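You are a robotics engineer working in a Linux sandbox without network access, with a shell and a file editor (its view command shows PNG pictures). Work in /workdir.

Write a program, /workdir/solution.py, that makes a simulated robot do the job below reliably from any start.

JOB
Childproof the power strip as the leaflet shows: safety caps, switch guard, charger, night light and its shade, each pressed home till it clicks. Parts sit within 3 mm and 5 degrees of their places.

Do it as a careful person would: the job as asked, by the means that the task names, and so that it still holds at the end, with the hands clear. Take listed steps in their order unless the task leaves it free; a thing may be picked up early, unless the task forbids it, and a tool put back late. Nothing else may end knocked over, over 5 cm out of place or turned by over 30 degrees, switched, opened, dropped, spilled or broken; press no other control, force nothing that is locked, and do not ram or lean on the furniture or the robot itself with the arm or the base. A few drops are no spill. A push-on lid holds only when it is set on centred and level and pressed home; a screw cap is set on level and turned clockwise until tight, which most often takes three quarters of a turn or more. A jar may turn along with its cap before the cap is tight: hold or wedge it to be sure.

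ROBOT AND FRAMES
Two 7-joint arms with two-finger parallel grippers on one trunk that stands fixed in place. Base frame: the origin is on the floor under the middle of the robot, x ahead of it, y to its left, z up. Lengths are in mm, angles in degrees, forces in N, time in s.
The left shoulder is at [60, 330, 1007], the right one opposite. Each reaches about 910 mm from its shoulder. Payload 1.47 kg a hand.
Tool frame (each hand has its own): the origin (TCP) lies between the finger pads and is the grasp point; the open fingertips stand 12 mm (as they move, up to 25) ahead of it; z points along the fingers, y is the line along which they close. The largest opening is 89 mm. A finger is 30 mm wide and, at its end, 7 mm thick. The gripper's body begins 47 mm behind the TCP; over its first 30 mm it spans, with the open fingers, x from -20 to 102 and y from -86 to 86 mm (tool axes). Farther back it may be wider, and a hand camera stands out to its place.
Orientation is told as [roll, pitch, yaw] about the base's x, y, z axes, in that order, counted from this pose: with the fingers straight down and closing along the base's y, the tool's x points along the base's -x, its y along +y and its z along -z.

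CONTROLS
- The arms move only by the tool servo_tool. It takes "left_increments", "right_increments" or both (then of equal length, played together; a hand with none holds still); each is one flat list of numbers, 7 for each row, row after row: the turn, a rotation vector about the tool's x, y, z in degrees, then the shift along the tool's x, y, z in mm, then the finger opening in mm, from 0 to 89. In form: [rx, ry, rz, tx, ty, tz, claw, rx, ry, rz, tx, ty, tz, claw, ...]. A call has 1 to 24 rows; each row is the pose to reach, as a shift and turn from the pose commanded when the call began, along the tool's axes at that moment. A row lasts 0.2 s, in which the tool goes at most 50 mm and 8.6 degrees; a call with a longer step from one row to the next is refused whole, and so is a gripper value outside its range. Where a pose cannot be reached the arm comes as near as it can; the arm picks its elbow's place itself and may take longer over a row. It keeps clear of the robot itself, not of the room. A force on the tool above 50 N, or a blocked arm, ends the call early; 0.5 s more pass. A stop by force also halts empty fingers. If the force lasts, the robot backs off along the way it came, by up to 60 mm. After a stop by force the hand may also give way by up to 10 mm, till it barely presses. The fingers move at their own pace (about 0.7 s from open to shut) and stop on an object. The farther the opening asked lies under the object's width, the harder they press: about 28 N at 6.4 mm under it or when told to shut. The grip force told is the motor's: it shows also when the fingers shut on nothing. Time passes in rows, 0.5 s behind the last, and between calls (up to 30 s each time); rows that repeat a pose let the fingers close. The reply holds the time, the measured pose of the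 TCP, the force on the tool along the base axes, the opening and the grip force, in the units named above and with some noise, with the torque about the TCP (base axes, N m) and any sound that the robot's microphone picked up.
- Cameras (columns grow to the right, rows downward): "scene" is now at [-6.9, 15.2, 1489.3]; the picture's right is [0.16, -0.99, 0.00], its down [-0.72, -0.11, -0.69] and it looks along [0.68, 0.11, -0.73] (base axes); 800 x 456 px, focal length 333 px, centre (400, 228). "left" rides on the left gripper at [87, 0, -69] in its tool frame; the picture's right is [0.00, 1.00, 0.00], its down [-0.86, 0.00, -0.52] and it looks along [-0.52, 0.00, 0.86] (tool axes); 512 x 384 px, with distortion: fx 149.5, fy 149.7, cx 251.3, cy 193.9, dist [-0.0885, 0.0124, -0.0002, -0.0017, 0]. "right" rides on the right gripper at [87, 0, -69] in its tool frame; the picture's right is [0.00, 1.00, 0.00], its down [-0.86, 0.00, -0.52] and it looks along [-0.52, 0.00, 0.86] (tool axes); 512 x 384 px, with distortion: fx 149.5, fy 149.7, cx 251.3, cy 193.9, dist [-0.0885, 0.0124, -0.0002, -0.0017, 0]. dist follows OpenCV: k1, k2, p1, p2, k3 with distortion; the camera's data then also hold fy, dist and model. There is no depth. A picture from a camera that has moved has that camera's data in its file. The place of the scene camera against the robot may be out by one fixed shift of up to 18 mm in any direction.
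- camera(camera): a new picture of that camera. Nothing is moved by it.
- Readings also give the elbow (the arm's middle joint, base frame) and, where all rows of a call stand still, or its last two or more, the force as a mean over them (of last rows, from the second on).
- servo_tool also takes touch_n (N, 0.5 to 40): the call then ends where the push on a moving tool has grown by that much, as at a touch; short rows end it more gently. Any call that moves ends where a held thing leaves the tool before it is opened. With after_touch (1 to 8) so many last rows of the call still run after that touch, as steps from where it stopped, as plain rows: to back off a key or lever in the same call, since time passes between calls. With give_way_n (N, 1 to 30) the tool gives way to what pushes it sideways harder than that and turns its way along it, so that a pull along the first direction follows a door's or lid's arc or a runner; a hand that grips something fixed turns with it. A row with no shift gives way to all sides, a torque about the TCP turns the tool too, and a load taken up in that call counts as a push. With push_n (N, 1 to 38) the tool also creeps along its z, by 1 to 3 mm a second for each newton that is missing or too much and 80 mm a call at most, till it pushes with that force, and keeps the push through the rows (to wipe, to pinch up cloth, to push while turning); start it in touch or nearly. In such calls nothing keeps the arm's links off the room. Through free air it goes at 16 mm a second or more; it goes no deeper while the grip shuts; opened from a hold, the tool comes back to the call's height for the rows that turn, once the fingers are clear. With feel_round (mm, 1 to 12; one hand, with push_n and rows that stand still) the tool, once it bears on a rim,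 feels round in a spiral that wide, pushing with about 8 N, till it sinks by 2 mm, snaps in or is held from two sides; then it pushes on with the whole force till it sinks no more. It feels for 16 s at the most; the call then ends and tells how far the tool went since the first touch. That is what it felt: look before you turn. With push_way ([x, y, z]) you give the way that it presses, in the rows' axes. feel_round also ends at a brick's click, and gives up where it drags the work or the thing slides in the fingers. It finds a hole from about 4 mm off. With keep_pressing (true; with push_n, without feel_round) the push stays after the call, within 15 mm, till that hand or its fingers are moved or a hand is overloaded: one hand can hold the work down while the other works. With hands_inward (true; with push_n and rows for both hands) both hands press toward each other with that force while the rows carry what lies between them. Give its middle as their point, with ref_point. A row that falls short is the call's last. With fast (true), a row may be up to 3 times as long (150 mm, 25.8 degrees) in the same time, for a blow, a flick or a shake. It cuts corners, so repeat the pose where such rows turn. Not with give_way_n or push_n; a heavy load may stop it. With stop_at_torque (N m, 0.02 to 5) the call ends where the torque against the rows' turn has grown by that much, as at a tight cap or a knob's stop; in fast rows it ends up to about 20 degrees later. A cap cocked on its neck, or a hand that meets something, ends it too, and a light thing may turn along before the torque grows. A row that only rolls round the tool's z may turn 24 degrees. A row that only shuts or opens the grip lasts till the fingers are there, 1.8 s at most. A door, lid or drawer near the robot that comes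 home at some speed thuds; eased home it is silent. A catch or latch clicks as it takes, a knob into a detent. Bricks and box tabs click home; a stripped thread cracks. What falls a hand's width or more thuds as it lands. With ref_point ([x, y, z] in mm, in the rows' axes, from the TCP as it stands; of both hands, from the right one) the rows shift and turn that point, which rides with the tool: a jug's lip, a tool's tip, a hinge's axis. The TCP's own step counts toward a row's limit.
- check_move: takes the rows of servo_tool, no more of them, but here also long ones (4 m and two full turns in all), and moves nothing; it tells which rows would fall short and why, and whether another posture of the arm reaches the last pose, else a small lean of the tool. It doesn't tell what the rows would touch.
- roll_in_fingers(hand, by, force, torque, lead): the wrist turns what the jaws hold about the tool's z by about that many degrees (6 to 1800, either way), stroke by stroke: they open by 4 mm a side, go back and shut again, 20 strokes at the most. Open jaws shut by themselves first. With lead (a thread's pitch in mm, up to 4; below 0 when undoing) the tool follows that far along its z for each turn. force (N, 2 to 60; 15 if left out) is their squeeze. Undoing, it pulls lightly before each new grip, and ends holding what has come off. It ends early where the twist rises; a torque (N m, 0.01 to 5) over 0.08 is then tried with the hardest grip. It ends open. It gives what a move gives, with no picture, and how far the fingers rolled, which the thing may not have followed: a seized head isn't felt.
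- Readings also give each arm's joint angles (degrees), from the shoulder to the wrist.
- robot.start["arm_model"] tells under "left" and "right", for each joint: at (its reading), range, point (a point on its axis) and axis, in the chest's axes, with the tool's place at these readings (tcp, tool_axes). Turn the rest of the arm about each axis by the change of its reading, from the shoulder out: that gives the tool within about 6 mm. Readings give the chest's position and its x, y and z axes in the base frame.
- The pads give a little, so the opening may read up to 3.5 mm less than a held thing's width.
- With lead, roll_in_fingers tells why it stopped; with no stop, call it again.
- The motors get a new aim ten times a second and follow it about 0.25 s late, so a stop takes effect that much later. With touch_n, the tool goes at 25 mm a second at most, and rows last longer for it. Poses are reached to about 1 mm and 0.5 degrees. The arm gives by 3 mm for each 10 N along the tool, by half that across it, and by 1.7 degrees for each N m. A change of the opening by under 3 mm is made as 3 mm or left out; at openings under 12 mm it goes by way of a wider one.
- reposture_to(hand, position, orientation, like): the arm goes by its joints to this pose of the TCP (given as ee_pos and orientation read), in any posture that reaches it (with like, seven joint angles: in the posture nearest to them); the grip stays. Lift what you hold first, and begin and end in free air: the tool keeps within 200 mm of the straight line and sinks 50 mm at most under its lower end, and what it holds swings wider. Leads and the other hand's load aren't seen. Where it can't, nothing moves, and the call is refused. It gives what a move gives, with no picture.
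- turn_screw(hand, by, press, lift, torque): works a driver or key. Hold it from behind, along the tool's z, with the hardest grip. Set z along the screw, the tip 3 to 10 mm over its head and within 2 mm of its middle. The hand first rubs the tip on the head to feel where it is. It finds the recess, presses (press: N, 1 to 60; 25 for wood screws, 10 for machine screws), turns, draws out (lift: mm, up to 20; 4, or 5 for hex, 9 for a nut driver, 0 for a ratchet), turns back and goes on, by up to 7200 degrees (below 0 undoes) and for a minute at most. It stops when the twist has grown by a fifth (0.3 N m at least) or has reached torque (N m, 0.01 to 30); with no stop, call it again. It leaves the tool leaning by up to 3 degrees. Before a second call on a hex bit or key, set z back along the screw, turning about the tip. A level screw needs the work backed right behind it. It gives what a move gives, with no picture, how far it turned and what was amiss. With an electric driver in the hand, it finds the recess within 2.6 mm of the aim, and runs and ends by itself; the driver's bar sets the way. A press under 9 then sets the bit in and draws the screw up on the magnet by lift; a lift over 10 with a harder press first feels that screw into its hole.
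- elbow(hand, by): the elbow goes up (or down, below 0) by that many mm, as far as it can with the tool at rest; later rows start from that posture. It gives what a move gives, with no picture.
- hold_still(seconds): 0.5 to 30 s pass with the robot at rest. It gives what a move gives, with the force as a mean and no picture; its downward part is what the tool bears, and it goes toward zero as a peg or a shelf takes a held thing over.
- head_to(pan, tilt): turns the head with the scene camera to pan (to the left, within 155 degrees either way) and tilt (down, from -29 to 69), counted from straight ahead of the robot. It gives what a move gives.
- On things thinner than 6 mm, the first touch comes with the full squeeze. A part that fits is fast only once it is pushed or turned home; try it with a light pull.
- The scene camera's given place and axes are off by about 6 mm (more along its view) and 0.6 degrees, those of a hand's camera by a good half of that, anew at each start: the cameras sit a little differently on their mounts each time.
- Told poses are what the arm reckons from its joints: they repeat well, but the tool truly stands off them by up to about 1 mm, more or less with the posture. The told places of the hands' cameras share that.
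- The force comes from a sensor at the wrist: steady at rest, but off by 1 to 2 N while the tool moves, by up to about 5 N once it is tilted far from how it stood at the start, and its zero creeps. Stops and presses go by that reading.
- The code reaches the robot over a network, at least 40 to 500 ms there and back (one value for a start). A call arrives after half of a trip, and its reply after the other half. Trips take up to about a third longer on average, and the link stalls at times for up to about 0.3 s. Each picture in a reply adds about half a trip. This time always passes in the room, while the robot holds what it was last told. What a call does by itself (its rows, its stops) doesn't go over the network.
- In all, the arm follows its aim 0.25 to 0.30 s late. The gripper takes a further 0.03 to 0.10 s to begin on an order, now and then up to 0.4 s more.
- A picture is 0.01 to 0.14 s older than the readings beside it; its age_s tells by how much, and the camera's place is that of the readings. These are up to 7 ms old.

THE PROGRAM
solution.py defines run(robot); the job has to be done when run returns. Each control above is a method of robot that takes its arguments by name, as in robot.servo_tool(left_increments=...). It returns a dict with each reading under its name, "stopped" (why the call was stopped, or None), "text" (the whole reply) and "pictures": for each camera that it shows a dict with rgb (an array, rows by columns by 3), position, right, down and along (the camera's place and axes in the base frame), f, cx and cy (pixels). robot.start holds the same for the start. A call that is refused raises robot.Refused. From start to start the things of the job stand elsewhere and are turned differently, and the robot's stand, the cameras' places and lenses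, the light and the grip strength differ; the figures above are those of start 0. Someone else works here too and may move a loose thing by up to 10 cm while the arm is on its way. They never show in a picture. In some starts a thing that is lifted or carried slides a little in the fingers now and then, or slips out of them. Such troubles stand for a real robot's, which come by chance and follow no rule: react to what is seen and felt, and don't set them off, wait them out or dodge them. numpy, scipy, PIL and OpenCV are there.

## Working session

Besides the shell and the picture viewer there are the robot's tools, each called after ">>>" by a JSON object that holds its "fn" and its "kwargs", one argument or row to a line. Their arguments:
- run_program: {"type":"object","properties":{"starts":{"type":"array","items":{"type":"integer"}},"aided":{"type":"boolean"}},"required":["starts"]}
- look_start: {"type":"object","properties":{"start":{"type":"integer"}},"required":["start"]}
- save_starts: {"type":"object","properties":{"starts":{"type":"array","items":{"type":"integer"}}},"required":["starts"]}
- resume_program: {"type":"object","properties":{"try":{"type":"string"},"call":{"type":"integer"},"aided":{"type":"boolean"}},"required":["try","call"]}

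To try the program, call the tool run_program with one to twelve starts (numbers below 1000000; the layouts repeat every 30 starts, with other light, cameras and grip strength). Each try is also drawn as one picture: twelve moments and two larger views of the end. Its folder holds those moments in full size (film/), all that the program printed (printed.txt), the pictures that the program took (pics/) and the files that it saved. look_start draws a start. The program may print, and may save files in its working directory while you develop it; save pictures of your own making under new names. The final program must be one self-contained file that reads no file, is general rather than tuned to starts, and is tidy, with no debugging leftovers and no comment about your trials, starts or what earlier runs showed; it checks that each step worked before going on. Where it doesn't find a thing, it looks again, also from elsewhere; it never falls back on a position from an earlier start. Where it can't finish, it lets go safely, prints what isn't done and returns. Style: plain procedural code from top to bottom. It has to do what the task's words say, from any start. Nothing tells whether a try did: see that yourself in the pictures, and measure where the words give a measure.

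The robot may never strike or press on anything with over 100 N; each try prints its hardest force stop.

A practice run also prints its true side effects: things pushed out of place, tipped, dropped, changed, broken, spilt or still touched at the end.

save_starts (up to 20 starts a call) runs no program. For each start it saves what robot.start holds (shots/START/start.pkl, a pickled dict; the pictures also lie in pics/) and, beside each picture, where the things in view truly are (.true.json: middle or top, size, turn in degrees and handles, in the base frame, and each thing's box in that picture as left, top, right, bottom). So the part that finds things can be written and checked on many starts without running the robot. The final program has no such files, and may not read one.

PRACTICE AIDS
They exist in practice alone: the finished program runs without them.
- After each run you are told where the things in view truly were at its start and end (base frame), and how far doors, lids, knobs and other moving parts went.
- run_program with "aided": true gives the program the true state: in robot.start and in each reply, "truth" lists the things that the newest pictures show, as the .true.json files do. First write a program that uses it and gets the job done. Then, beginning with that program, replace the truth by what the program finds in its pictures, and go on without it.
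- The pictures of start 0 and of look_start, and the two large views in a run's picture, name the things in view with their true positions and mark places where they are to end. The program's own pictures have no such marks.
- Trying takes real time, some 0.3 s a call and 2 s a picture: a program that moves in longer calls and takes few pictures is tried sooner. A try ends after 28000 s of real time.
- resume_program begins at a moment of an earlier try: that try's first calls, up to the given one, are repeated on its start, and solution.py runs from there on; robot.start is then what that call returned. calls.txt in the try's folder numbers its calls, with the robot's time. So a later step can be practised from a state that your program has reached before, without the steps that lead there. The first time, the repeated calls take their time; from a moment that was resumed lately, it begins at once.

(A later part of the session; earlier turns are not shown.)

View /workdir/pics/a.png

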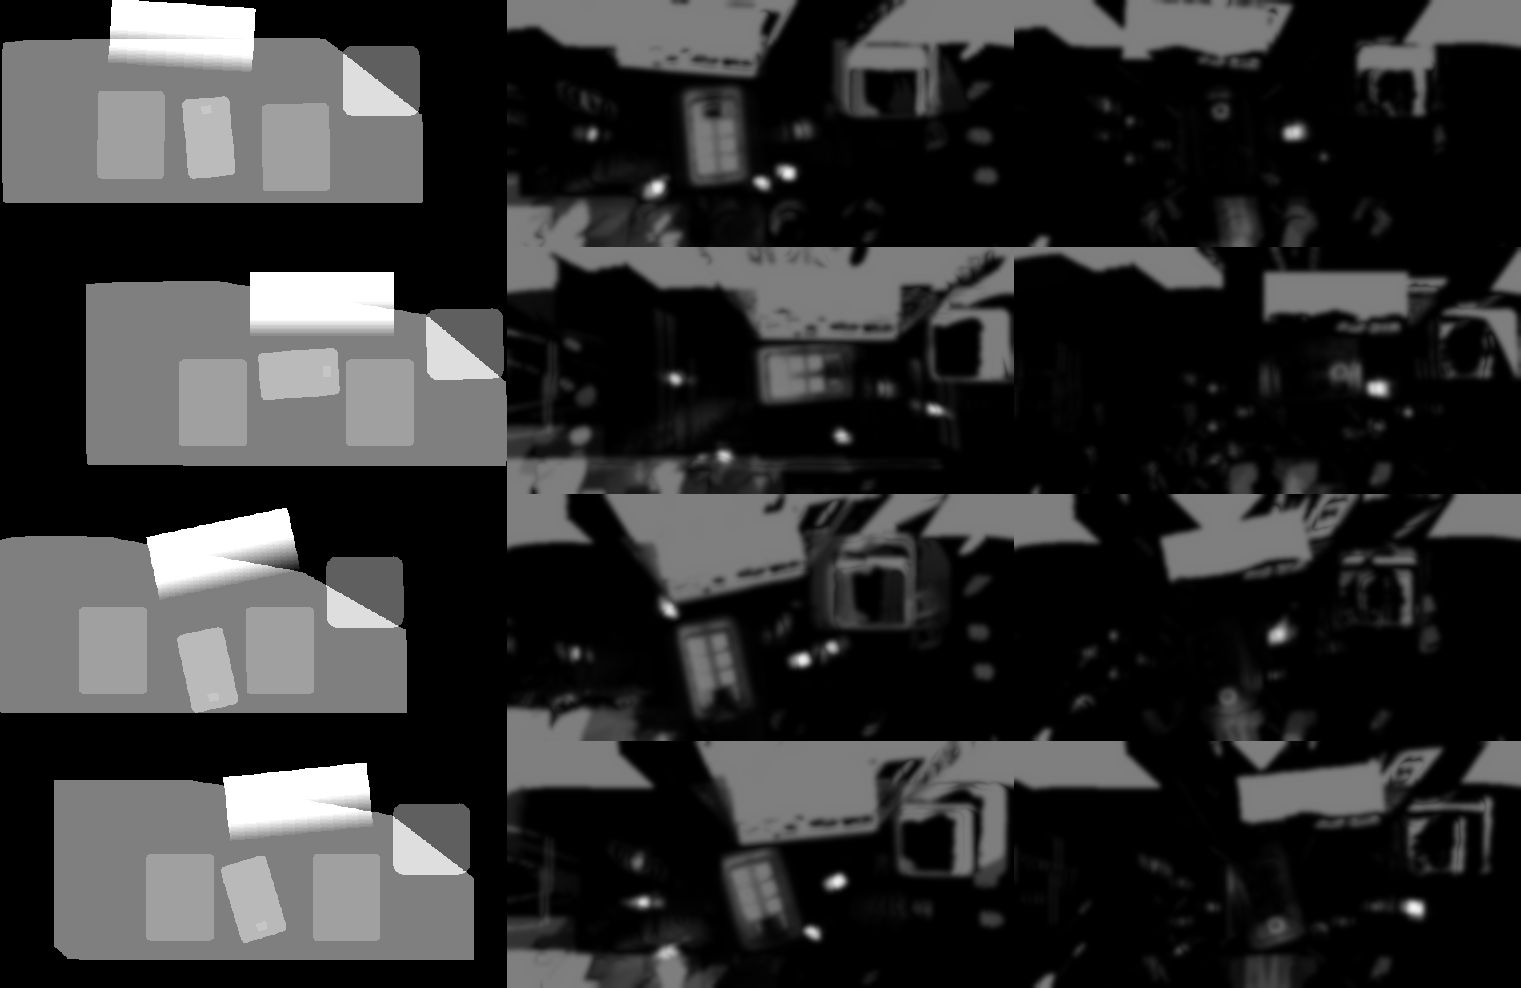

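```bash
cd /workdir; ls; ls dev dev/src; cat dev/build.sh; cat dev/src/00_head.py dev/src/10_shapes.py
```

```text
dev
pics
runs
shots
solution.py
start0
dev:
build.sh
cal0.py
col.py
col2.py
collect.py
e1.py
e2.py
e3.py
kin0.py
last.sh
mos.py
sol.py
src
t.py
t1.py
t10.py
t11.py
t12.py
t13.py
t14.py
t2.py
t3.py
t4.py
t5.py
t6.py
t7.py
t8.py
t9.py
truth.py
tv.py
v0.py
x0.py

dev/src:
00_head.py
10_shapes.py
20_vision.py
30_survey.py
35_parts.py
#!/bin/bash
cd /workdir; cat dev/src/*.py > dev/sol.py
"""Childproof the power strip: caps, switch guard, charger, night light, shade.

The hand cameras survey the table and are calibrated on the strip's outlets.
Each part is located by fitting its shape to pictures, stood upright in a
board's hole if it lies awkwardly, and then pressed home till it clicks.
Lengths are in mm and angles in degrees; poses are 4 x 4 matrices.
"""
import itertools

import cv2
import numpy as np
from scipy.optimize import least_squares
from scipy.spatial.transform import Rotation

HANDS = ("left", "right")
W = {}  # what is known of the robot and the table during a run


# ---------------------------------------------------------------- geometry

def turn(x=0.0, y=0.0, z=0.0):
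    T = np.eye(4)
    T[:3, :3] = cv2.Rodrigues(np.radians(np.array([x, y, z], float)))[0]
    return T


def shift(x=0.0, y=0.0, z=0.0):
    T = np.eye(4)
    T[:3, 3] = x, y, z
    return T


def nudge(v):
    return shift(*v[:3]) @ turn(*v[3:6])


def carry(T, points):
    return np.asarray(points, float) @ T[:3, :3].T + T[:3, 3]


def rotvec(T):
    return Rotation.from_matrix(T[:3, :3]).as_rotvec(degrees=True)


def tilt(T):
    return np.degrees(np.arccos(np.clip(T[2, 2], -1, 1)))


def ramp(value, zero, one):
    return np.clip((value - zero) / (one - zero), 0, 1)


inv, norm = np.linalg.inv, np.linalg.norm
DOWN = turn(y=180)  # the tool's pose at orientation [0, 0, 0]


# ------------------------------------------------------------------ shapes
# A shape is a list of convex patches: (material, points, normal). Only flat
# marks have a normal. A part's origin is the middle of its body's underside;
# z points away from the pins and y away from the earth pin.

def outline(w, d, r, z, x=0.0, y=0.0):
    a = np.radians(np.arange(4)[:, None] * 90 + np.linspace(0, 90, 5)).ravel()
    corners = np.repeat([[1, 1], [-1, 1], [-1, -1], [1, -1]], 5, 0) * [w / 2 - r, d / 2 - r]
    return np.c_[corners + r * np.c_[np.cos(a), np.sin(a)] + [x, y], np.full(20, float(z))]


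def solid(material, w, d, r, z0, z1, edge=0.0, x=0.0, y=0.0):
    rings = [(z0, 0), (z1, 0)]
    if edge:
        rings = [(z0, edge), (z0 + 0.3 * edge, 0.3 * edge), (z0 + edge, 0),
                 (z1 - edge, 0), (z1 - 0.3 * edge, 0.3 * edge), (z1, edge)]
    points = [outline(w - 2 * i, d - 2 * i, max(r - i, 0), z, x, y) for z, i in rings]
    return material, np.unique(np.vstack(points).round(3), axis=0), None


def mark(material, points, normal=(0, 0, 1)):
    return material, np.array(points, float), np.array(normal, float)


def pins(material):
    return [solid(material, 1.5, 6.3, 0, -16, 0, x=x, y=4) for x in (-6.35, 6.35)] + [
        solid(material, 4.8, 4.8, 2.4, -19.5, 0, y=-8)]


TIPPED = [(90, 0), (-90, 0), (0, 90), (0, -90)]
DOME = [(21.2, 0), (21.2, 14), (20.3, 19.5), (17.9, 24.8), (13.4, 29.2), (7, 32), (0.5, 33)]

# size: the body that is gripped. rests: turns about x and y in which the part
# can lie on a flat top. symmetry: the turn about z that leaves it unchanged.
PARTS = {
    "cap": dict(
        colour="white", size=(34, 36, 11), pins=19.5, symmetry=360,
        shape=[solid("white", 34, 36, 7, 0, 11, 1.5),
               mark("arrow", [(-6.5, -4, 11), (6.5, -4, 11), (0, 8, 11)])] + pins("white"),
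        rests=[(-15, 0), (-55, 0), (67, 0), (0, 57), (0, -57), (180, 0)]),
    "guard": dict(
        colour="orange", size=(30, 38, 18), pins=0, symmetry=180,
        shape=[solid("orange", 30, 38, 2.5, 0, 18, 1.5), mark("hollow", outline(23, 31, 0, 0), (0, 0, -1))],
        rests=[(0, 0), (180, 0)] + TIPPED),
    "charger": dict(
        colour="black", size=(38, 40, 42), pins=19.5, symmetry=360,
        shape=[solid("black", 38, 40, 4, 0, 42, 3), mark("print", outline(14, 7, 0, 42, y=-11.5)),
               mark("port", outline(12, 3.5, 0, 42, y=10.5)), mark("port", outline(12, 3.5, 0, 42, y=-0.5))] + pins("pin"),
        rests=TIPPED + [(180, 0)]),
    "light": dict(
        colour="lamp", size=(42, 44, 24), pins=19.5, symmetry=360,
        shape=[solid("teal", 42, 44, 4, 0, 24, 3),
               mark("dot", carry(shift(0, -22, 12) @ turn(x=90), outline(5, 5, 2.5, 0)), (0, -1, 0)),
               solid("white", 30, 30, 15, 24, 32), solid("pin", 9, 9, 4.5, 32, 39)] + pins("pin"),
        rests=TIPPED + [(-46, 0), (58, 0), (0, 48), (0, -48), (135, 0), (-135, 0), (0, 135), (0, -135), (-15, 0)]),
    "shade": dict(
        colour="yellow", size=(42, 42, 18), pins=0, symmetry=1,
        shape=[("yellow", np.vstack([outline(2 * r, 2 * r, r, z) for r, z in DOME]), None),
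               mark("hollow", outline(31, 31, 15.5, 0), (0, 0, -1))],
        rests=[(0, 0), (90, 0), (135, 0), (180, 0)]),
}

# The strip's, boards' and bin's origins are the middle of their tops; the
# leaflet's is the middle of its lower edge.
STRIP_HEIGHT, BOARD_HEIGHT, BIN_HEIGHT = 46, 26, 75
OUTLETS = [(x, y) for y in (-34, 34) for x in (-30, 26, 82)]
SWITCH = (-85, 0)
HOLES = [(-75, 45), (-30, -45), (45, 45)]
STRIP = [solid("grey", 236, 140, 14, -STRIP_HEIGHT, 0)] + [
    mark("plate", outline(42, 42, 7, 0, x, y)) for x, y in OUTLETS] + [
    solid("grey", 22, 30, 0, 0, 10, x=SWITCH[0])]
BOARD = [solid("wood", 260, 200, 12, -BOARD_HEIGHT, 0), mark("board", outline(260, 200, 12, 0))] + [
    mark("hole", outline(26.5, 26.5, 13.25, 0, x, y)) for x, y in HOLES]
BIN = [solid("neutral", 210, 230, 30, -BIN_HEIGHT, 0)]
LEAFLET = [solid("neutral", 190 - x, 430, 0, 0, min(12 + 1.9 * x, 265), x=93 + x / 2) for x in range(0, 141, 4)]
CAMERA = np.array([87.0, 0, -69])


def tip_reach(opening):
    """How far the fingertips stand ahead of the TCP."""
    return np.interp(opening, [0, 20, 30, 40, 50, 60, 70, 80, 89], [24.6, 25.3, 24.9, 24, 22.9, 21, 18.7, 15.5, 12.4])


def gripper_boxes(opening):
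    """The gripper as boxes in the tool frame: (x range, y range, z range)."""
    tip, y = tip_reach(opening), opening / 2
    knuckle = np.interp(opening, [0, 55, 89], [54, 76, 87])
    boxes = [((-22, 22), (-53, 53), (-80, -47)), ((-37, 37), (-53, 53), (-190, -80)),
             ((70, 103), (-14, 14), (-100, -58))]
    for side in (-1, 1):
        for half, inner, outer, back, front in ((15, y, y + 7, 20, 0), (15, y, y + 11, 40, 20),
                                                (15, y, y + 22, 54, 40), (12, y + 4, knuckle, 95, 54)):
            boxes.append(((-half, half), sorted((side * inner, side * outer)), (tip - back, tip - front)))
    return boxes


def middle(kind, T):
    return carry(T, (0, 0, PARTS[kind]["shape"][0][1][:, 2].max() / 2))


def lowest(kind, T):
    return min(carry(T, points)[:, 2].min() for _, points, _ in PARTS[kind]["shape"])
```

```bash
cd /workdir; cat dev/src/20_vision.py
```

```text
# ---------------------------------------------------------------- pictures

def make_view(name, picture, tool=None, opening=0.0):
    told = np.eye(4)
    told[:3] = np.array([picture[k] for k in ("right", "down", "along", "position")]).T
    told[:3, :3] = Rotation.from_matrix(told[:3, :3]).as_matrix()
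    view = dict(name=name, told=told, tool=tool, rgb=picture["rgb"].astype(np.float32),
                focal=np.array([picture["f"], picture.get("fy", picture["f"])]),
                centre=np.array([picture["cx"], picture["cy"]]), dist=picture.get("dist", np.zeros(5)))
    view["clear"] = np.ones(view["rgb"].shape[:2], np.uint8)
    if tool is not None:
        for box in gripper_boxes(opening):
            corners = carry(tool, list(itertools.product(*[np.linspace(a, b, 4) for a, b in box])))
            if box[0][0] < 0 and box[2][0] > -100:
                cv2.fillConvexPoly(view["clear"], cv2.convexHull(project(view, corners).astype(np.int32)), 0)
        view["clear"][300:] = 0
        view["clear"] = cv2.erode(view["clear"], np.ones((5, 5)))
    return view


def eye(view):
    return view["told"] @ W["mount"][view["name"]]


def project(view, points, camera=None):
    camera = eye(view) if camera is None else camera
    local = (points - camera[:3, 3]) @ camera[:3, :3]
    depth = np.maximum(local[..., 2], 0.2 * np.abs(local[..., :2]).max(-1) + 1e-3)
    x, y = local[..., 0] / depth, local[..., 1] / depth
    k1, k2, p1, p2, _ = view["dist"]
    r2 = x * x + y * y
    gain = 1 + k1 * r2 + k2 * r2 * r2
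    bent = np.stack([x * gain + 2 * p1 * x * y + p2 * (r2 + 2 * x * x),
                     y * gain + 2 * p2 * x * y + p1 * (r2 + 2 * y * y)], -1)
    return bent * view["focal"] + view["centre"]


def sample(image, pixels, mode=cv2.INTER_LINEAR):
    grid = np.ascontiguousarray(pixels if pixels.ndim == 3 else pixels[None], np.float32)
    values = cv2.remap(image, grid, None, mode)
    return values if pixels.ndim == 3 else values[0]


def table_points(step, z):
    """A grid over the work area; rows run along y and columns along x."""
    x, y = np.meshgrid(np.arange(AREA[0][0], AREA[0][1], step), np.arange(AREA[1][0], AREA[1][1], step))
    return np.stack([x, y, np.full(x.shape, float(z))], -1)


AREA = ((360, 1100), (-760, 760))


def wood_colour(view):
    pixels = project(view, table_points(10, W["table"])[16:-16, 10:54])
    rgb = sample(view["rgb"], pixels)[sample(view["clear"], pixels, cv2.INTER_NEAREST) > 0]
    r, g, b = rgb.T
    rgb = rgb[(r > 1.05 * g) & (g > 1.15 * b) & (g > 50)]
    return np.median(rgb, 0) if len(rgb) > 20 else np.array([140.0, 115, 70])


def colours(view):
    """For each material, how likely each pixel is to show it (0 to 1)."""
    if "maps" not in view:
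        smooth = cv2.GaussianBlur(view["rgb"], (0, 0), 0.7) / W["white"][view["name"]].astype(np.float32)
        r, g, b = np.log(smooth + 5).transpose(2, 0, 1)
        red, blue, light = r - g, b - g, g - np.float32(np.log(wood_colour(view)[1]))
        around = cv2.medianBlur((np.clip(g[::2, ::2], 0, 6) * 40).astype(np.uint8), 15) / np.float32(40)
        dip = cv2.resize(around, g.shape[::-1]) - g
        warm = red - np.interp(blue, [-1.2, -0.8, -0.5, -0.3, -0.1], [0.3, 0.27, 0.22, 0.165, 0.09])
        neutral = ramp((r - b) / np.interp(light, [-0.6, 0.1], [0.5, 0.19]), 1.35, 0.65) * ramp(red, -0.3, -0.15)
        black = ramp(light, -0.85, -1.25)
        maps = dict(
            white=neutral * ramp(light, -0.9, -0.5), neutral=neutral, black=black * ramp(r - b, 1.8, 1.3),
            teal=ramp(red, -0.1, -0.4), arrow=ramp(red, -0.02, -0.14), port=ramp(b - r, 0.05, 0.25),
            orange=ramp(warm, 0.08, 0.18) * ramp(red, 0.9, 0.75) * ramp(blue, -0.1, -0.25) * (1 - black),
            yellow=ramp(warm, -0.04, -0.09) * ramp(blue, -0.2, -0.35) * ramp(red, -0.02, 0.04) * ramp(light, -0.8, -0.4),
            plate=ramp(g - cv2.GaussianBlur(g, (0, 0), 10), -0.1, 0.1), 
            print=cv2.dilate(ramp(cv2.morphologyEx(g, cv2.MORPH_TOPHAT, np.ones((7, 7))), 0.3, 0.7), np.ones((3, 3))),
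            dot=cv2.dilate(ramp(cv2.morphologyEx(g, cv2.MORPH_BLACKHAT, np.ones((9, 9))), 0.1, 0.3), np.ones((3, 3))),
            hole=ramp(light, -0.4, -0.9), hollow=ramp(dip, 0.1, 0.4))
        maps["print"] *= 1 - cv2.dilate(maps["port"], np.ones((5, 5)))
        maps["lamp"] = np.maximum(maps["teal"], maps["white"] * cv2.dilate(maps["teal"], np.ones((25, 25))))
        maps["metal"] = np.maximum.reduce([neutral, maps["black"], maps["teal"], maps["orange"], maps["yellow"]])
        maps["wood"] = 1 - maps["metal"]
        sharp = [abs(m - cv2.medianBlur((m.clip(0, 6) * 40).astype(np.uint8), 15) / np.float32(40)) for m in (g, r - b)]
        maps["pin"] = np.maximum(maps["metal"], ramp(np.maximum(*sharp), 0.08, 0.25))
        maps["pale"] = ramp(r - b - light, 1.0, 0.2) * maps["wood"]
        maps["spot"] = np.maximum(maps["metal"], maps["hole"])
        view["maps"] = {k: m.astype(np.float32) for k, m in maps.items()}
    return view["maps"]


def evidence(views, material, points):
    """The views' evidence for a material at a grid of points, from -1 to 1."""
    total, weight = 0, 1e-4
    for view in views:
        pixels = project(view, points)
        seen = sample(view["clear"], pixels, cv2.INTER_NEAREST) * (200 / norm(points - eye(view)[:3, 3], axis=2)) ** 3
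        total = total + seen * (2 * sample(colours(view)[material], pixels) - 1)
        weight = weight + seen
    return (total / weight).astype(np.float32)


def plan_view(views, material, z, step):
    return evidence(views, material, table_points(step, z))


# ----------------------------------------------------------- shape fitting

def paint(view, things, corner, size):
    """Which patch shows at each pixel of a window. Things are (shape, pose), far ones first."""
    camera = eye(view)
    ids, drawn = np.zeros(size[::-1], np.uint8), [None]
    for number, (shape, T) in enumerate(things):
        spot = (camera[:3, 3] - T[:3, 3]) @ T[:3, :3]
        order, gap = [], 0
        for index, (_, points, normal) in enumerate(shape):
            if normal is None:
                gap = max(points[:, 2].min() - spot[2], spot[2] - points[:, 2].max())
            if normal is None or normal @ (spot - points[0]) > 0.15 * norm(spot - points[0]):
                order.append((-gap, index))
        for _, index in sorted(order):
            material, points, normal = shape[index]
            pixels = project(view, carry(T, points), camera)
            hull = cv2.convexHull(pixels.astype(np.float32), returnPoints=False)[:, 0]
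            inset = pixels[hull] - 0.5 * np.sign(pixels[hull] - pixels[hull].mean(0)) - corner
            cv2.fillConvexPoly(ids, (inset * 16).round().astype(np.int32), len(drawn), shift=4)
            drawn.append((number, material, points[hull], pixels[hull], normal is not None))
    return ids, drawn


def window(view, shape, T, margin):
    pixels = project(view, carry(T, np.vstack([points for _, points, _ in shape])))
    limit = np.array(view["clear"].shape[::-1])
    low = np.clip(pixels.min(0) - margin, 0, limit - 2).astype(int)
    high = np.clip(pixels.max(0) + margin, low + 2, limit).astype(int)
    return low, high - low


def find_edges(view, shape, T, reach, in_front=()):
    """Points on the shape's visible outlines, their normals and the pixels where the picture has them."""
    corner, size = window(view, shape, T, 6)
    ids, drawn = paint(view, [(shape, T), *in_front], corner, size)
    maps, steps = colours(view), np.arange(-reach - 2.5, reach + 2.6, 0.5)
    materials = np.array([""] + [d[1] if d[0] == 0 else "other" for d in drawn[1:]])
    found, expected = [(np.zeros((0, 3)), np.zeros((0, 2)), np.zeros((0, 2)))], 0
    for number, material, corners, hull, _ in drawn[1:]:
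        if number or material in ("wood", "grey", "pin", "print", "port", "dot", "hollow"):
            continue
        sides = np.roll(hull, -1, 0) - hull
        length = np.r_[0, np.cumsum(norm(sides, axis=1))]
        if not 12 < length[-1] < 3000:
            continue
        along = np.arange(0.5, length[-1], max(2, length[-1] / 70))
        k = np.searchsorted(length, along) - 1
        ways = (np.roll(corners, -1, 0) - corners)[k]
        points = corners[k] + ways * ((along - length[k]) / (length[k + 1] - length[k]))[:, None]
        pixels = project(view, carry(T, points))
        way = project(view, carry(T, points + 0.01 * ways)) - pixels
        normals = np.c_[way[:, 1], -way[:, 0]] / (norm(way, axis=1)[:, None] + 1e-9)
        inner, outer = (materials[sample(ids, pixels + s * normals - corner, cv2.INTER_NEAREST)] for s in (-1.5, 2))
        usable = (inner == material) & (outer != material) & (outer != "other")
        usable &= sample(view["clear"], pixels + 2 * normals, cv2.INTER_NEAREST) > 0
        if not usable.any():
            continue
        points, pixels, normals = points[usable], pixels[usable], normals[usable]
        lines = pixels[:, None] + steps[:, None] * normals[:, None]
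        profile = cv2.blur(sample(view["rgb"], lines, cv2.INTER_CUBIC), (2, 1))
        linear = np.abs(profile) ** 2.2 / (2.2 * profile.mean((1, 2), keepdims=True).clip(1) ** 1.2)
        slope = norm(linear[:, 7:-4] - linear[:, 4:-7], axis=2)
        fits = np.exp(-0.5 * (steps[5:-6] / reach) ** 2) * np.ones_like(slope)
        if material != "board":
            inside = sample(maps[material], lines)
            fits *= np.maximum(inside[:, 1:-10] - inside[:, 10:-1], 0) + 0.02
        peaks = (slope[:, 1:-1] >= slope[:, :-2]) & (slope[:, 1:-1] >= slope[:, 2:])
        merit = peaks * np.sqrt(slope[:, 1:-1]) * fits[:, 1:-1]
        row, k = np.arange(len(points)), merit.argmax(1) + 1
        a, b, c = slope[row, k - 1], slope[row, k], slope[row, k + 1]
        offset = steps[5 + k] + 0.25 * (a - c) / np.minimum(a - 2 * b + c, -1e-6)
        good = (merit.max(1) > 0.5) & (b > 9)
        found.append((points[good], normals[good], (pixels + offset[:, None] * normals)[good]))
        expected += len(points)
    return [np.vstack(column) for column in zip(*found)] + [expected]


def edge_errors(view, edges, T, camera=None):
    points, normals, pixels, _ = edges
    return ((project(view, carry(T, points), camera) - pixels) * normals).sum(1)


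def settle(errors, start, give, scale):
    """Robust least squares; each value may leave zero by about its give."""
    values, free = np.array(start, float), np.flatnonzero(give)
    for _ in range(3):
        now = errors(values)
        slopes = np.array([(errors(values + 0.01 * np.eye(len(values))[i]) - now) / 0.01 for i in free]).T
        weights = 1 / (1 + (now / scale) ** 2)
        spring = 1 / np.asarray(give, float)[free] ** 2
        values[free] -= np.linalg.solve(slopes.T * weights @ slopes + np.diag(spring),
                                        slopes.T * weights @ now + spring * values[free])
    return values


def fit(views, shape, T, give, axes=None, reaches=(6, 3, 2), in_front=()):
    """Move a pose onto the pictures' edges. Returns it and the share of its outline that was found.

    give limits the shifts and turns along the given axes (the base's if none are given).
    """
    pivot = np.eye(4) if axes is None else axes.copy()
    pivot[:3, 3] = carry(T, shape[0][1].mean(0))
    local, values = inv(pivot) @ T, np.zeros(6)
    for reach in reaches:
        edges = [find_edges(view, shape, pivot @ nudge(values) @ local, reach, in_front) for view in views]

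        def errors(v):
            return np.concatenate([edge_errors(view, e, pivot @ nudge(v) @ local) for view, e in zip(views, edges)])
        values = settle(errors, values, give, reach / 4)
    return pivot @ nudge(values) @ local, (np.abs(errors(values)) < 1).sum() / max(sum(e[3] for e in edges), 20)


MARK_WEIGHT = dict(arrow=3, dot=8, print=2, port=1, hollow=0.5, pin=1)


def likeness(views, kind, T):
    """How well the colours bear out a part's pose: (a sum over its pixels, that sum's share of the most)."""
    shape, total, area = PARTS[kind]["shape"], 0.0, 1e-6
    for view in views:
        (x, y), (w, h) = window(view, shape, T, 1)
        ids, drawn = paint(view, [(shape, T)], (x, y), (w, h))
        ids *= view["clear"][y:y + h, x:x + w]
        for index, (_, material, _, _, flat) in enumerate(drawn[1:], 1):
            covered = ids == index
            votes = 2 * colours(view)[material][y:y + h, x:x + w][covered] - 1
            total += MARK_WEIGHT.get(material, 1) * votes.sum()
            if flat:
                total += (2 * colours(view)["metal"][y:y + h, x:x + w][covered] - 1).sum()
            area += len(votes)
    return total, total / area
```

```bash
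cd /workdir; cat dev/src/30_survey.py dev/src/35_parts.py
```

```text
# ------------------------------------------------------ the table's layout

def match(layers, z, step, angles, allowed=None):
    """The best place on the level z for a flat pattern.

    Layers are (plan view, patches); patches are (outline, weight), later ones on top.
    """
    half = int(max(np.abs(points[:, :2]).max() for _, patches in layers for points, _ in patches) * 1.42 / step)
    best = (-np.inf, None)
    for angle in angles:
        score = 0
        for plan, patches in layers:
            kernel = np.zeros((2 * half + 1, 2 * half + 1), np.float32)
            for points, weight in patches:
                corners = carry(turn(z=angle), points)[:, :2] / step + half
                cv2.fillConvexPoly(kernel, (corners * 16).astype(np.int32), weight, shift=4)
            score = score + cv2.filter2D(plan, -1, kernel / np.abs(kernel).sum(), borderType=cv2.BORDER_CONSTANT)
        score = np.where(True if allowed is None else allowed, score / len(layers), -1)
        row, column = np.unravel_index(score.argmax(), score.shape)
        if score.max() > best[0]:
            best = score.max(), shift(AREA[0][0] + column * step, AREA[1][0] + row * step, z) @ turn(z=angle)
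    return best


def find_strip(views):
    z = W["table"] + STRIP_HEIGHT
    plates = [(outline(176, 130, 0, 0, x=26), -1)] + [(points, 1) for _, points, _ in STRIP[1:7]]
    body = [(outline(276, 180, 30, 0), 1), (outline(236, 140, 14, 0), -0.5)]
    return match([(plan_view(views, "plate", z, 4), plates), (plan_view(views, "wood", z, 4), body)],
                 z, 4, range(0, 360, 5))


def balance(name, views):
    """Take a camera's white from the outlets' plates."""
    spots = carry(W["strip"], [(x + a, y + b, 0) for x, y in OUTLETS for a in (-14, 14) for b in (-12, 0, 12)])
    tints = []
    for view in views:
        pixels = project(view, spots)
        rgb = sample(view["rgb"], pixels)[sample(view["clear"], pixels, cv2.INTER_NEAREST) > 0]
        tints += list(rgb / (rgb[:, 1:2] + 1e-3))
        view.pop("maps", None)
    W["white"][name] = np.median(tints, 0)


def calibrate(views):
    """Find the strip's pose and how the cameras really sit from the outlets' edges."""
    names = sorted({view["name"] for view in views})
    strip, values = W["strip"], np.zeros(6 + 6 * len(names))
    give = [20, 20, 1, 0, 0, 10] + [4, 4, 4, 0.5, 0.5, 0.5] * len(names)

    def unpack(v):
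        W["strip"] = strip @ nudge(v)
        for index, name in enumerate(names, 1):
            W["mount"][name] = nudge(v[6 * index:])

    def errors(v):
        unpack(v)
        return np.concatenate([edge_errors(view, e, W["strip"]) for view, e in zip(views, edges)])

    edges = []
    for view in views:
        alone = fit([view], STRIP, strip, (8, 8, 8, 0, 0, 4), reaches=(7, 4, 2))[0]
        edges.append(find_edges(view, STRIP, alone, 2))
    for scale in (5, 1, 0.4):
        values = settle(errors, values, give, scale)
    return (np.abs(errors(values)) < 0.7).mean()


def find_boards(views):
    z, boards = W["table"] + BOARD_HEIGHT, []
    rim = [(outline(292, 232, 28, 0), -1), (outline(260, 200, 12, 0), 1), (outline(228, 168, 0, 0), 0)]
    holes = [(outline(240, 180, 0, 0), -0.03)] + [(outline(22, 22, 11, 0, x, y), 1) for x, y in HOLES]
    layers = [(plan_view(views, "pale", z, 4), rim), (plan_view(views, "spot", z, 4), holes)]
    places = table_points(4, z)
    for _ in range(2):
        allowed = np.all([norm(places - T[:3, 3], axis=2) > 165 for T in boards + [W["strip"]]], 0)
        score, T = match(layers, z, 4, range(0, 360, 3), allowed)
        near = sorted(views, key=lambda view: norm(eye(view)[:3, 3] - T[:3, 3]))[:5]
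        if score > 0.3:
            boards.append(fit(near, BOARD, T, (8, 8, 0, 0, 0, 3), reaches=(4, 2, 2))[0])
    return boards


def find_bin(views):
    z = W["table"] + BIN_HEIGHT
    inside = [(outline(260, 280, 50, 0), -1), (outline(210, 230, 30, 0), 0.5)]
    rim = [(outline(210, 230, 30, 0), 1), (outline(180, 200, 15, 0), 0), (outline(110, 130, 0, 0), -0.7)]
    score, T = match([(plan_view(views, "metal", z, 5), inside), (plan_view(views, "neutral", z, 5), rim)],
                     z, 5, range(0, 180, 5))
    near = sorted(views, key=lambda view: norm(eye(view)[:3, 3] - T[:3, 3]))[:4]
    fits = [fit(near, BIN, T @ turn(z=a), (20, 20, 0, 0, 0, 8), reaches=(12, 8, 4, 2)) for a in (0, 90)]
    return [(BIN, max(fits, key=lambda found: found[1])[0])] if score > 0.3 else []


def find_leaflet(views):
    foot = [(outline(50, 480, 0, 0), -1), (outline(25, 420, 0, 0, x=12.5), 1)]
    score, T = match([(plan_view(views, "neutral", W["table"] + 2, 5), foot)], W["table"], 5, range(-60, 61, 2))
    return [(LEAFLET, T)] if score > 0.5 else []


def find_top(views):
    """Where there is table, as a map like the relief."""
    wood = np.uint8(plan_view(views, "wood", W["table"], 2) > 0.5)
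    _, pieces, sizes, _ = cv2.connectedComponentsWithStats(cv2.morphologyEx(wood, cv2.MORPH_OPEN, np.ones((17, 17))))
    hull = cv2.convexHull(cv2.findNonZero(np.uint8((pieces > 0) & (sizes[pieces, 4] > 5000))))
    return cv2.fillConvexPoly(np.zeros_like(wood), hull, 1)


def cells(points):
    return (points[..., :2] - [AREA[0][0], AREA[1][0]]) / 2


def relief(parts=()):
    """A height map of the table with its furniture and the given parts."""
    heights = np.full(table_points(2, 0).shape[:2], W["table"], np.float32)
    things = [(STRIP, W["strip"])] + [(BOARD, T) for T in W["boards"]] + W["others"]
    things += [(PARTS[part["kind"]]["shape"], part["pose"]) for part in parts]
    patches = [carry(T, points) for shape, T in things for _, points, normal in shape if normal is None]
    for points in sorted(patches, key=lambda points: points[:, 2].max()):
        hull = cv2.convexHull((cells(points) * 16).astype(np.int32))
        cv2.fillConvexPoly(heights, hull, float(points[:, 2].max()), shift=4)
    return heights


def height_at(heights, points):
    column, row = np.moveaxis(cells(np.asarray(points)).round().astype(int), -1, 0)
    return heights[np.clip(row, 0, len(heights) - 1), np.clip(column, 0, heights.shape[1] - 1)]

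# ----------------------------------------------------------- finding parts

def patch_of_table(centre, half, step, z):
    x, y = np.meshgrid(*[np.arange(c - half, c + half + 0.1, step) for c in centre[:2]])
    return np.stack([x, y, np.full(x.shape, float(z))], -1)


def backdrop(view):
    """For each pixel, the point of the table or its furniture that would show there."""
    if "backdrop" not in view:
        camera, (fx, fy), (cx, cy) = eye(view), view["focal"], view["centre"]
        pixels = np.dstack(np.meshgrid(np.arange(0.5, 512, 2), np.arange(0.5, 384, 2)))
        flat = cv2.undistortPoints(pixels.reshape(-1, 1, 2), np.array([[fx, 0, cx], [0, fy, cy], [0, 0, 1]]),
                                   np.array(view["dist"], float)).reshape(pixels.shape)
        rays = np.dstack([flat, np.ones(flat.shape[:2])]) @ camera[:3, :3].T
        rays /= np.maximum(-rays[..., 2:], 0.05)
        hits = camera[:3, 3] + rays * (camera[2, 3] - W["table"])
        for z in W["table"] + np.array([13, BOARD_HEIGHT, 36, STRIP_HEIGHT, 60, BIN_HEIGHT, 110, 150, 190]):
            points = camera[:3, 3] + rays * max(camera[2, 3] - z, 0)
            hits = np.where(height_at(W["ground"], points)[..., None] > z - 0.5, points, hits)
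        view["backdrop"] = hits
    return view["backdrop"]


def focus(view, point=None):
    """A view in which look-alikes don't count, without the pixels where something hides the point."""
    def full_size(mask):
        return cv2.dilate(cv2.resize(mask.astype(np.uint8), (512, 384), interpolation=cv2.INTER_NEAREST), np.ones((3, 3)))

    hits, maps, clear = backdrop(view), dict(colours(view)), view["clear"]
    rise = height_at(W["ground"], hits) - W["table"]
    local = carry(inv(W["strip"]), hits)
    strip = (abs(local[..., 0]) < 120) & (abs(local[..., 1]) < 72)
    foreign = ~strip & (rise > 1) & (abs(rise - BOARD_HEIGHT) > 0.5) | (height_at(W["top"], hits) == 0)
    if point is not None:
        level, towards = height_at(W["ground"], point), (eye(view)[:3, 3] - point)[:2]
        in_front = (hits[..., 2] > level + 5) & ((hits - point)[..., :2] @ towards > 10 * norm(towards))
        clear = clear & ~full_size(in_front)
    for materials, mask in ((("white", "black", "pin"), foreign | strip), (("orange", "yellow", "lamp"), foreign)):
        ceiling = 1 - np.float32(0.5) * full_size(mask)
        maps.update({material: np.minimum(maps[material], ceiling) for material in materials})
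    return dict(view, maps=maps, clear=clear)


def resting(kind, rest, yaw, spot, level):
    """The pose of a part whose middle is over a spot and which lies on a level."""
    T = turn(z=yaw) @ turn(*rest)
    return shift(*(spot[:2] - middle(kind, T)[:2]), level - lowest(kind, T)) @ T


def guesses(views, kind, point):
    """Poses in which a part might rest about a point, each moved onto the part's colour."""
    part, found = PARTS[kind], []
    levels = np.unique(height_at(W["ground"], patch_of_table(point, 12, 12, 0)))
    options = [(rest, level) for rest in part["rests"] for level in levels[levels < W["table"] + 50]]
    if part["pins"]:
        options += [((0, 0), z - part["pins"]) for z in levels if W["table"] < z < W["table"] + 50]
    for rest, level in options:
        z = middle(kind, resting(kind, rest, 0, point, level))[2]
        spots = patch_of_table(point, 60, 2, z)
        votes = cv2.GaussianBlur(evidence(views, part["colour"], spots), (0, 0), 5)[15:-15, 15:-15]
        spot = spots[15:-15, 15:-15].reshape(-1, 3)[votes.argmax()]
        found += [resting(kind, rest, yaw, spot, level)
                  for yaw in range(0, part["symmetry"] if rest[0] % 180 == rest[1] == 0 else 360, 15)]
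    return found


def apart(kind, A, B):
    """How far two poses of a part are turned from each other, in degrees."""
    if kind == "shade":
        return tilt(inv(A) @ B)
    return min(norm(rotvec(inv(A) @ B @ turn(z=a))) for a in range(0, 360, PARTS[kind]["symmetry"]))


def recognise(views, kind, poses):
    """The best of these poses once fitted: (pose, quality up to 1, its lead over those turned otherwise)."""
    def refine(T, give):
        T, share = fit(views, PARTS[kind]["shape"], T, give)
        total, fraction = likeness(views, kind, T)
        return total + 0.2 * abs(total) * (share - 1), T, share, fraction

    chosen = []
    for T in sorted(poses, key=lambda T: -likeness(views, kind, T)[0]):
        if len(chosen) < 14 and all(apart(kind, T, other) > 25 or abs(T[2, 3] - other[2, 3]) > 8 for other in chosen):
            chosen.append(T)
    fits = sorted((refine(T, (8, 8, 0.5, 0, 0, 10)) for T in chosen), key=lambda found: -found[0])
    if fits[0][2] < 0.8:
        leaning = [refine(found[1], (8, 8, 8, 12, 12, 10)) for found in fits[:5]]
        if max(leaning, key=lambda found: found[0])[2] > fits[0][2] + 0.15:
            fits = sorted(leaning + fits, key=lambda found: -found[0])
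    score, T, share, fraction = fits[0]
    rivals = [found[0] for found in fits if apart(kind, T, found[1]) > 45]
    return T, min(share, fraction), score - max(rivals, default=0)


def nearest(views, point, count):
    """The views nearest to a point that show it."""
    seeing = [view for view in views if sample(view["clear"], project(view, point[None]), cv2.INTER_NEAREST)[0]]
    return sorted(seeing, key=lambda view: norm(eye(view)[:3, 3] - point))[:count]


def find_parts(views, kind, count):
    """The likeliest loose parts of a kind in wide views."""
    points, votes, wide = table_points(4, 0), -1, [focus(view) for view in views]
    ground = height_at(W["ground"], points)
    for rise in (6, 19):
        points[..., 2] = ground + rise
        votes = np.maximum(votes, cv2.GaussianBlur(evidence(wide, PARTS[kind]["colour"], points), (0, 0), 2))
    votes[ground > W["table"] + 60] = -1
    for part in W["parts"]:
        votes[norm((points - middle(part["kind"], part["pose"]))[..., :2], axis=2) < 24] = -1
    found = []
    while len(found) < count + 2 and votes.max() > 0.1:
        point = points.reshape(-1, 3)[votes.argmax()]
        votes[norm((points - point)[..., :2], axis=2) < 32] = -1
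        near = [focus(view, point) for view in nearest(views, point, 4)]
        if near:
            T, quality, _ = recognise(near, kind, guesses(near, kind, point))
            found.append(dict(kind=kind, pose=T, quality=quality))
    parts = []
    for part in sorted(found, key=lambda part: -part["quality"]):
        if part["quality"] > 0.2 and all(norm(part["pose"][:3, 3] - p["pose"][:3, 3]) > 25 for p in parts):
            parts.append(part)
    return parts[:count]
```

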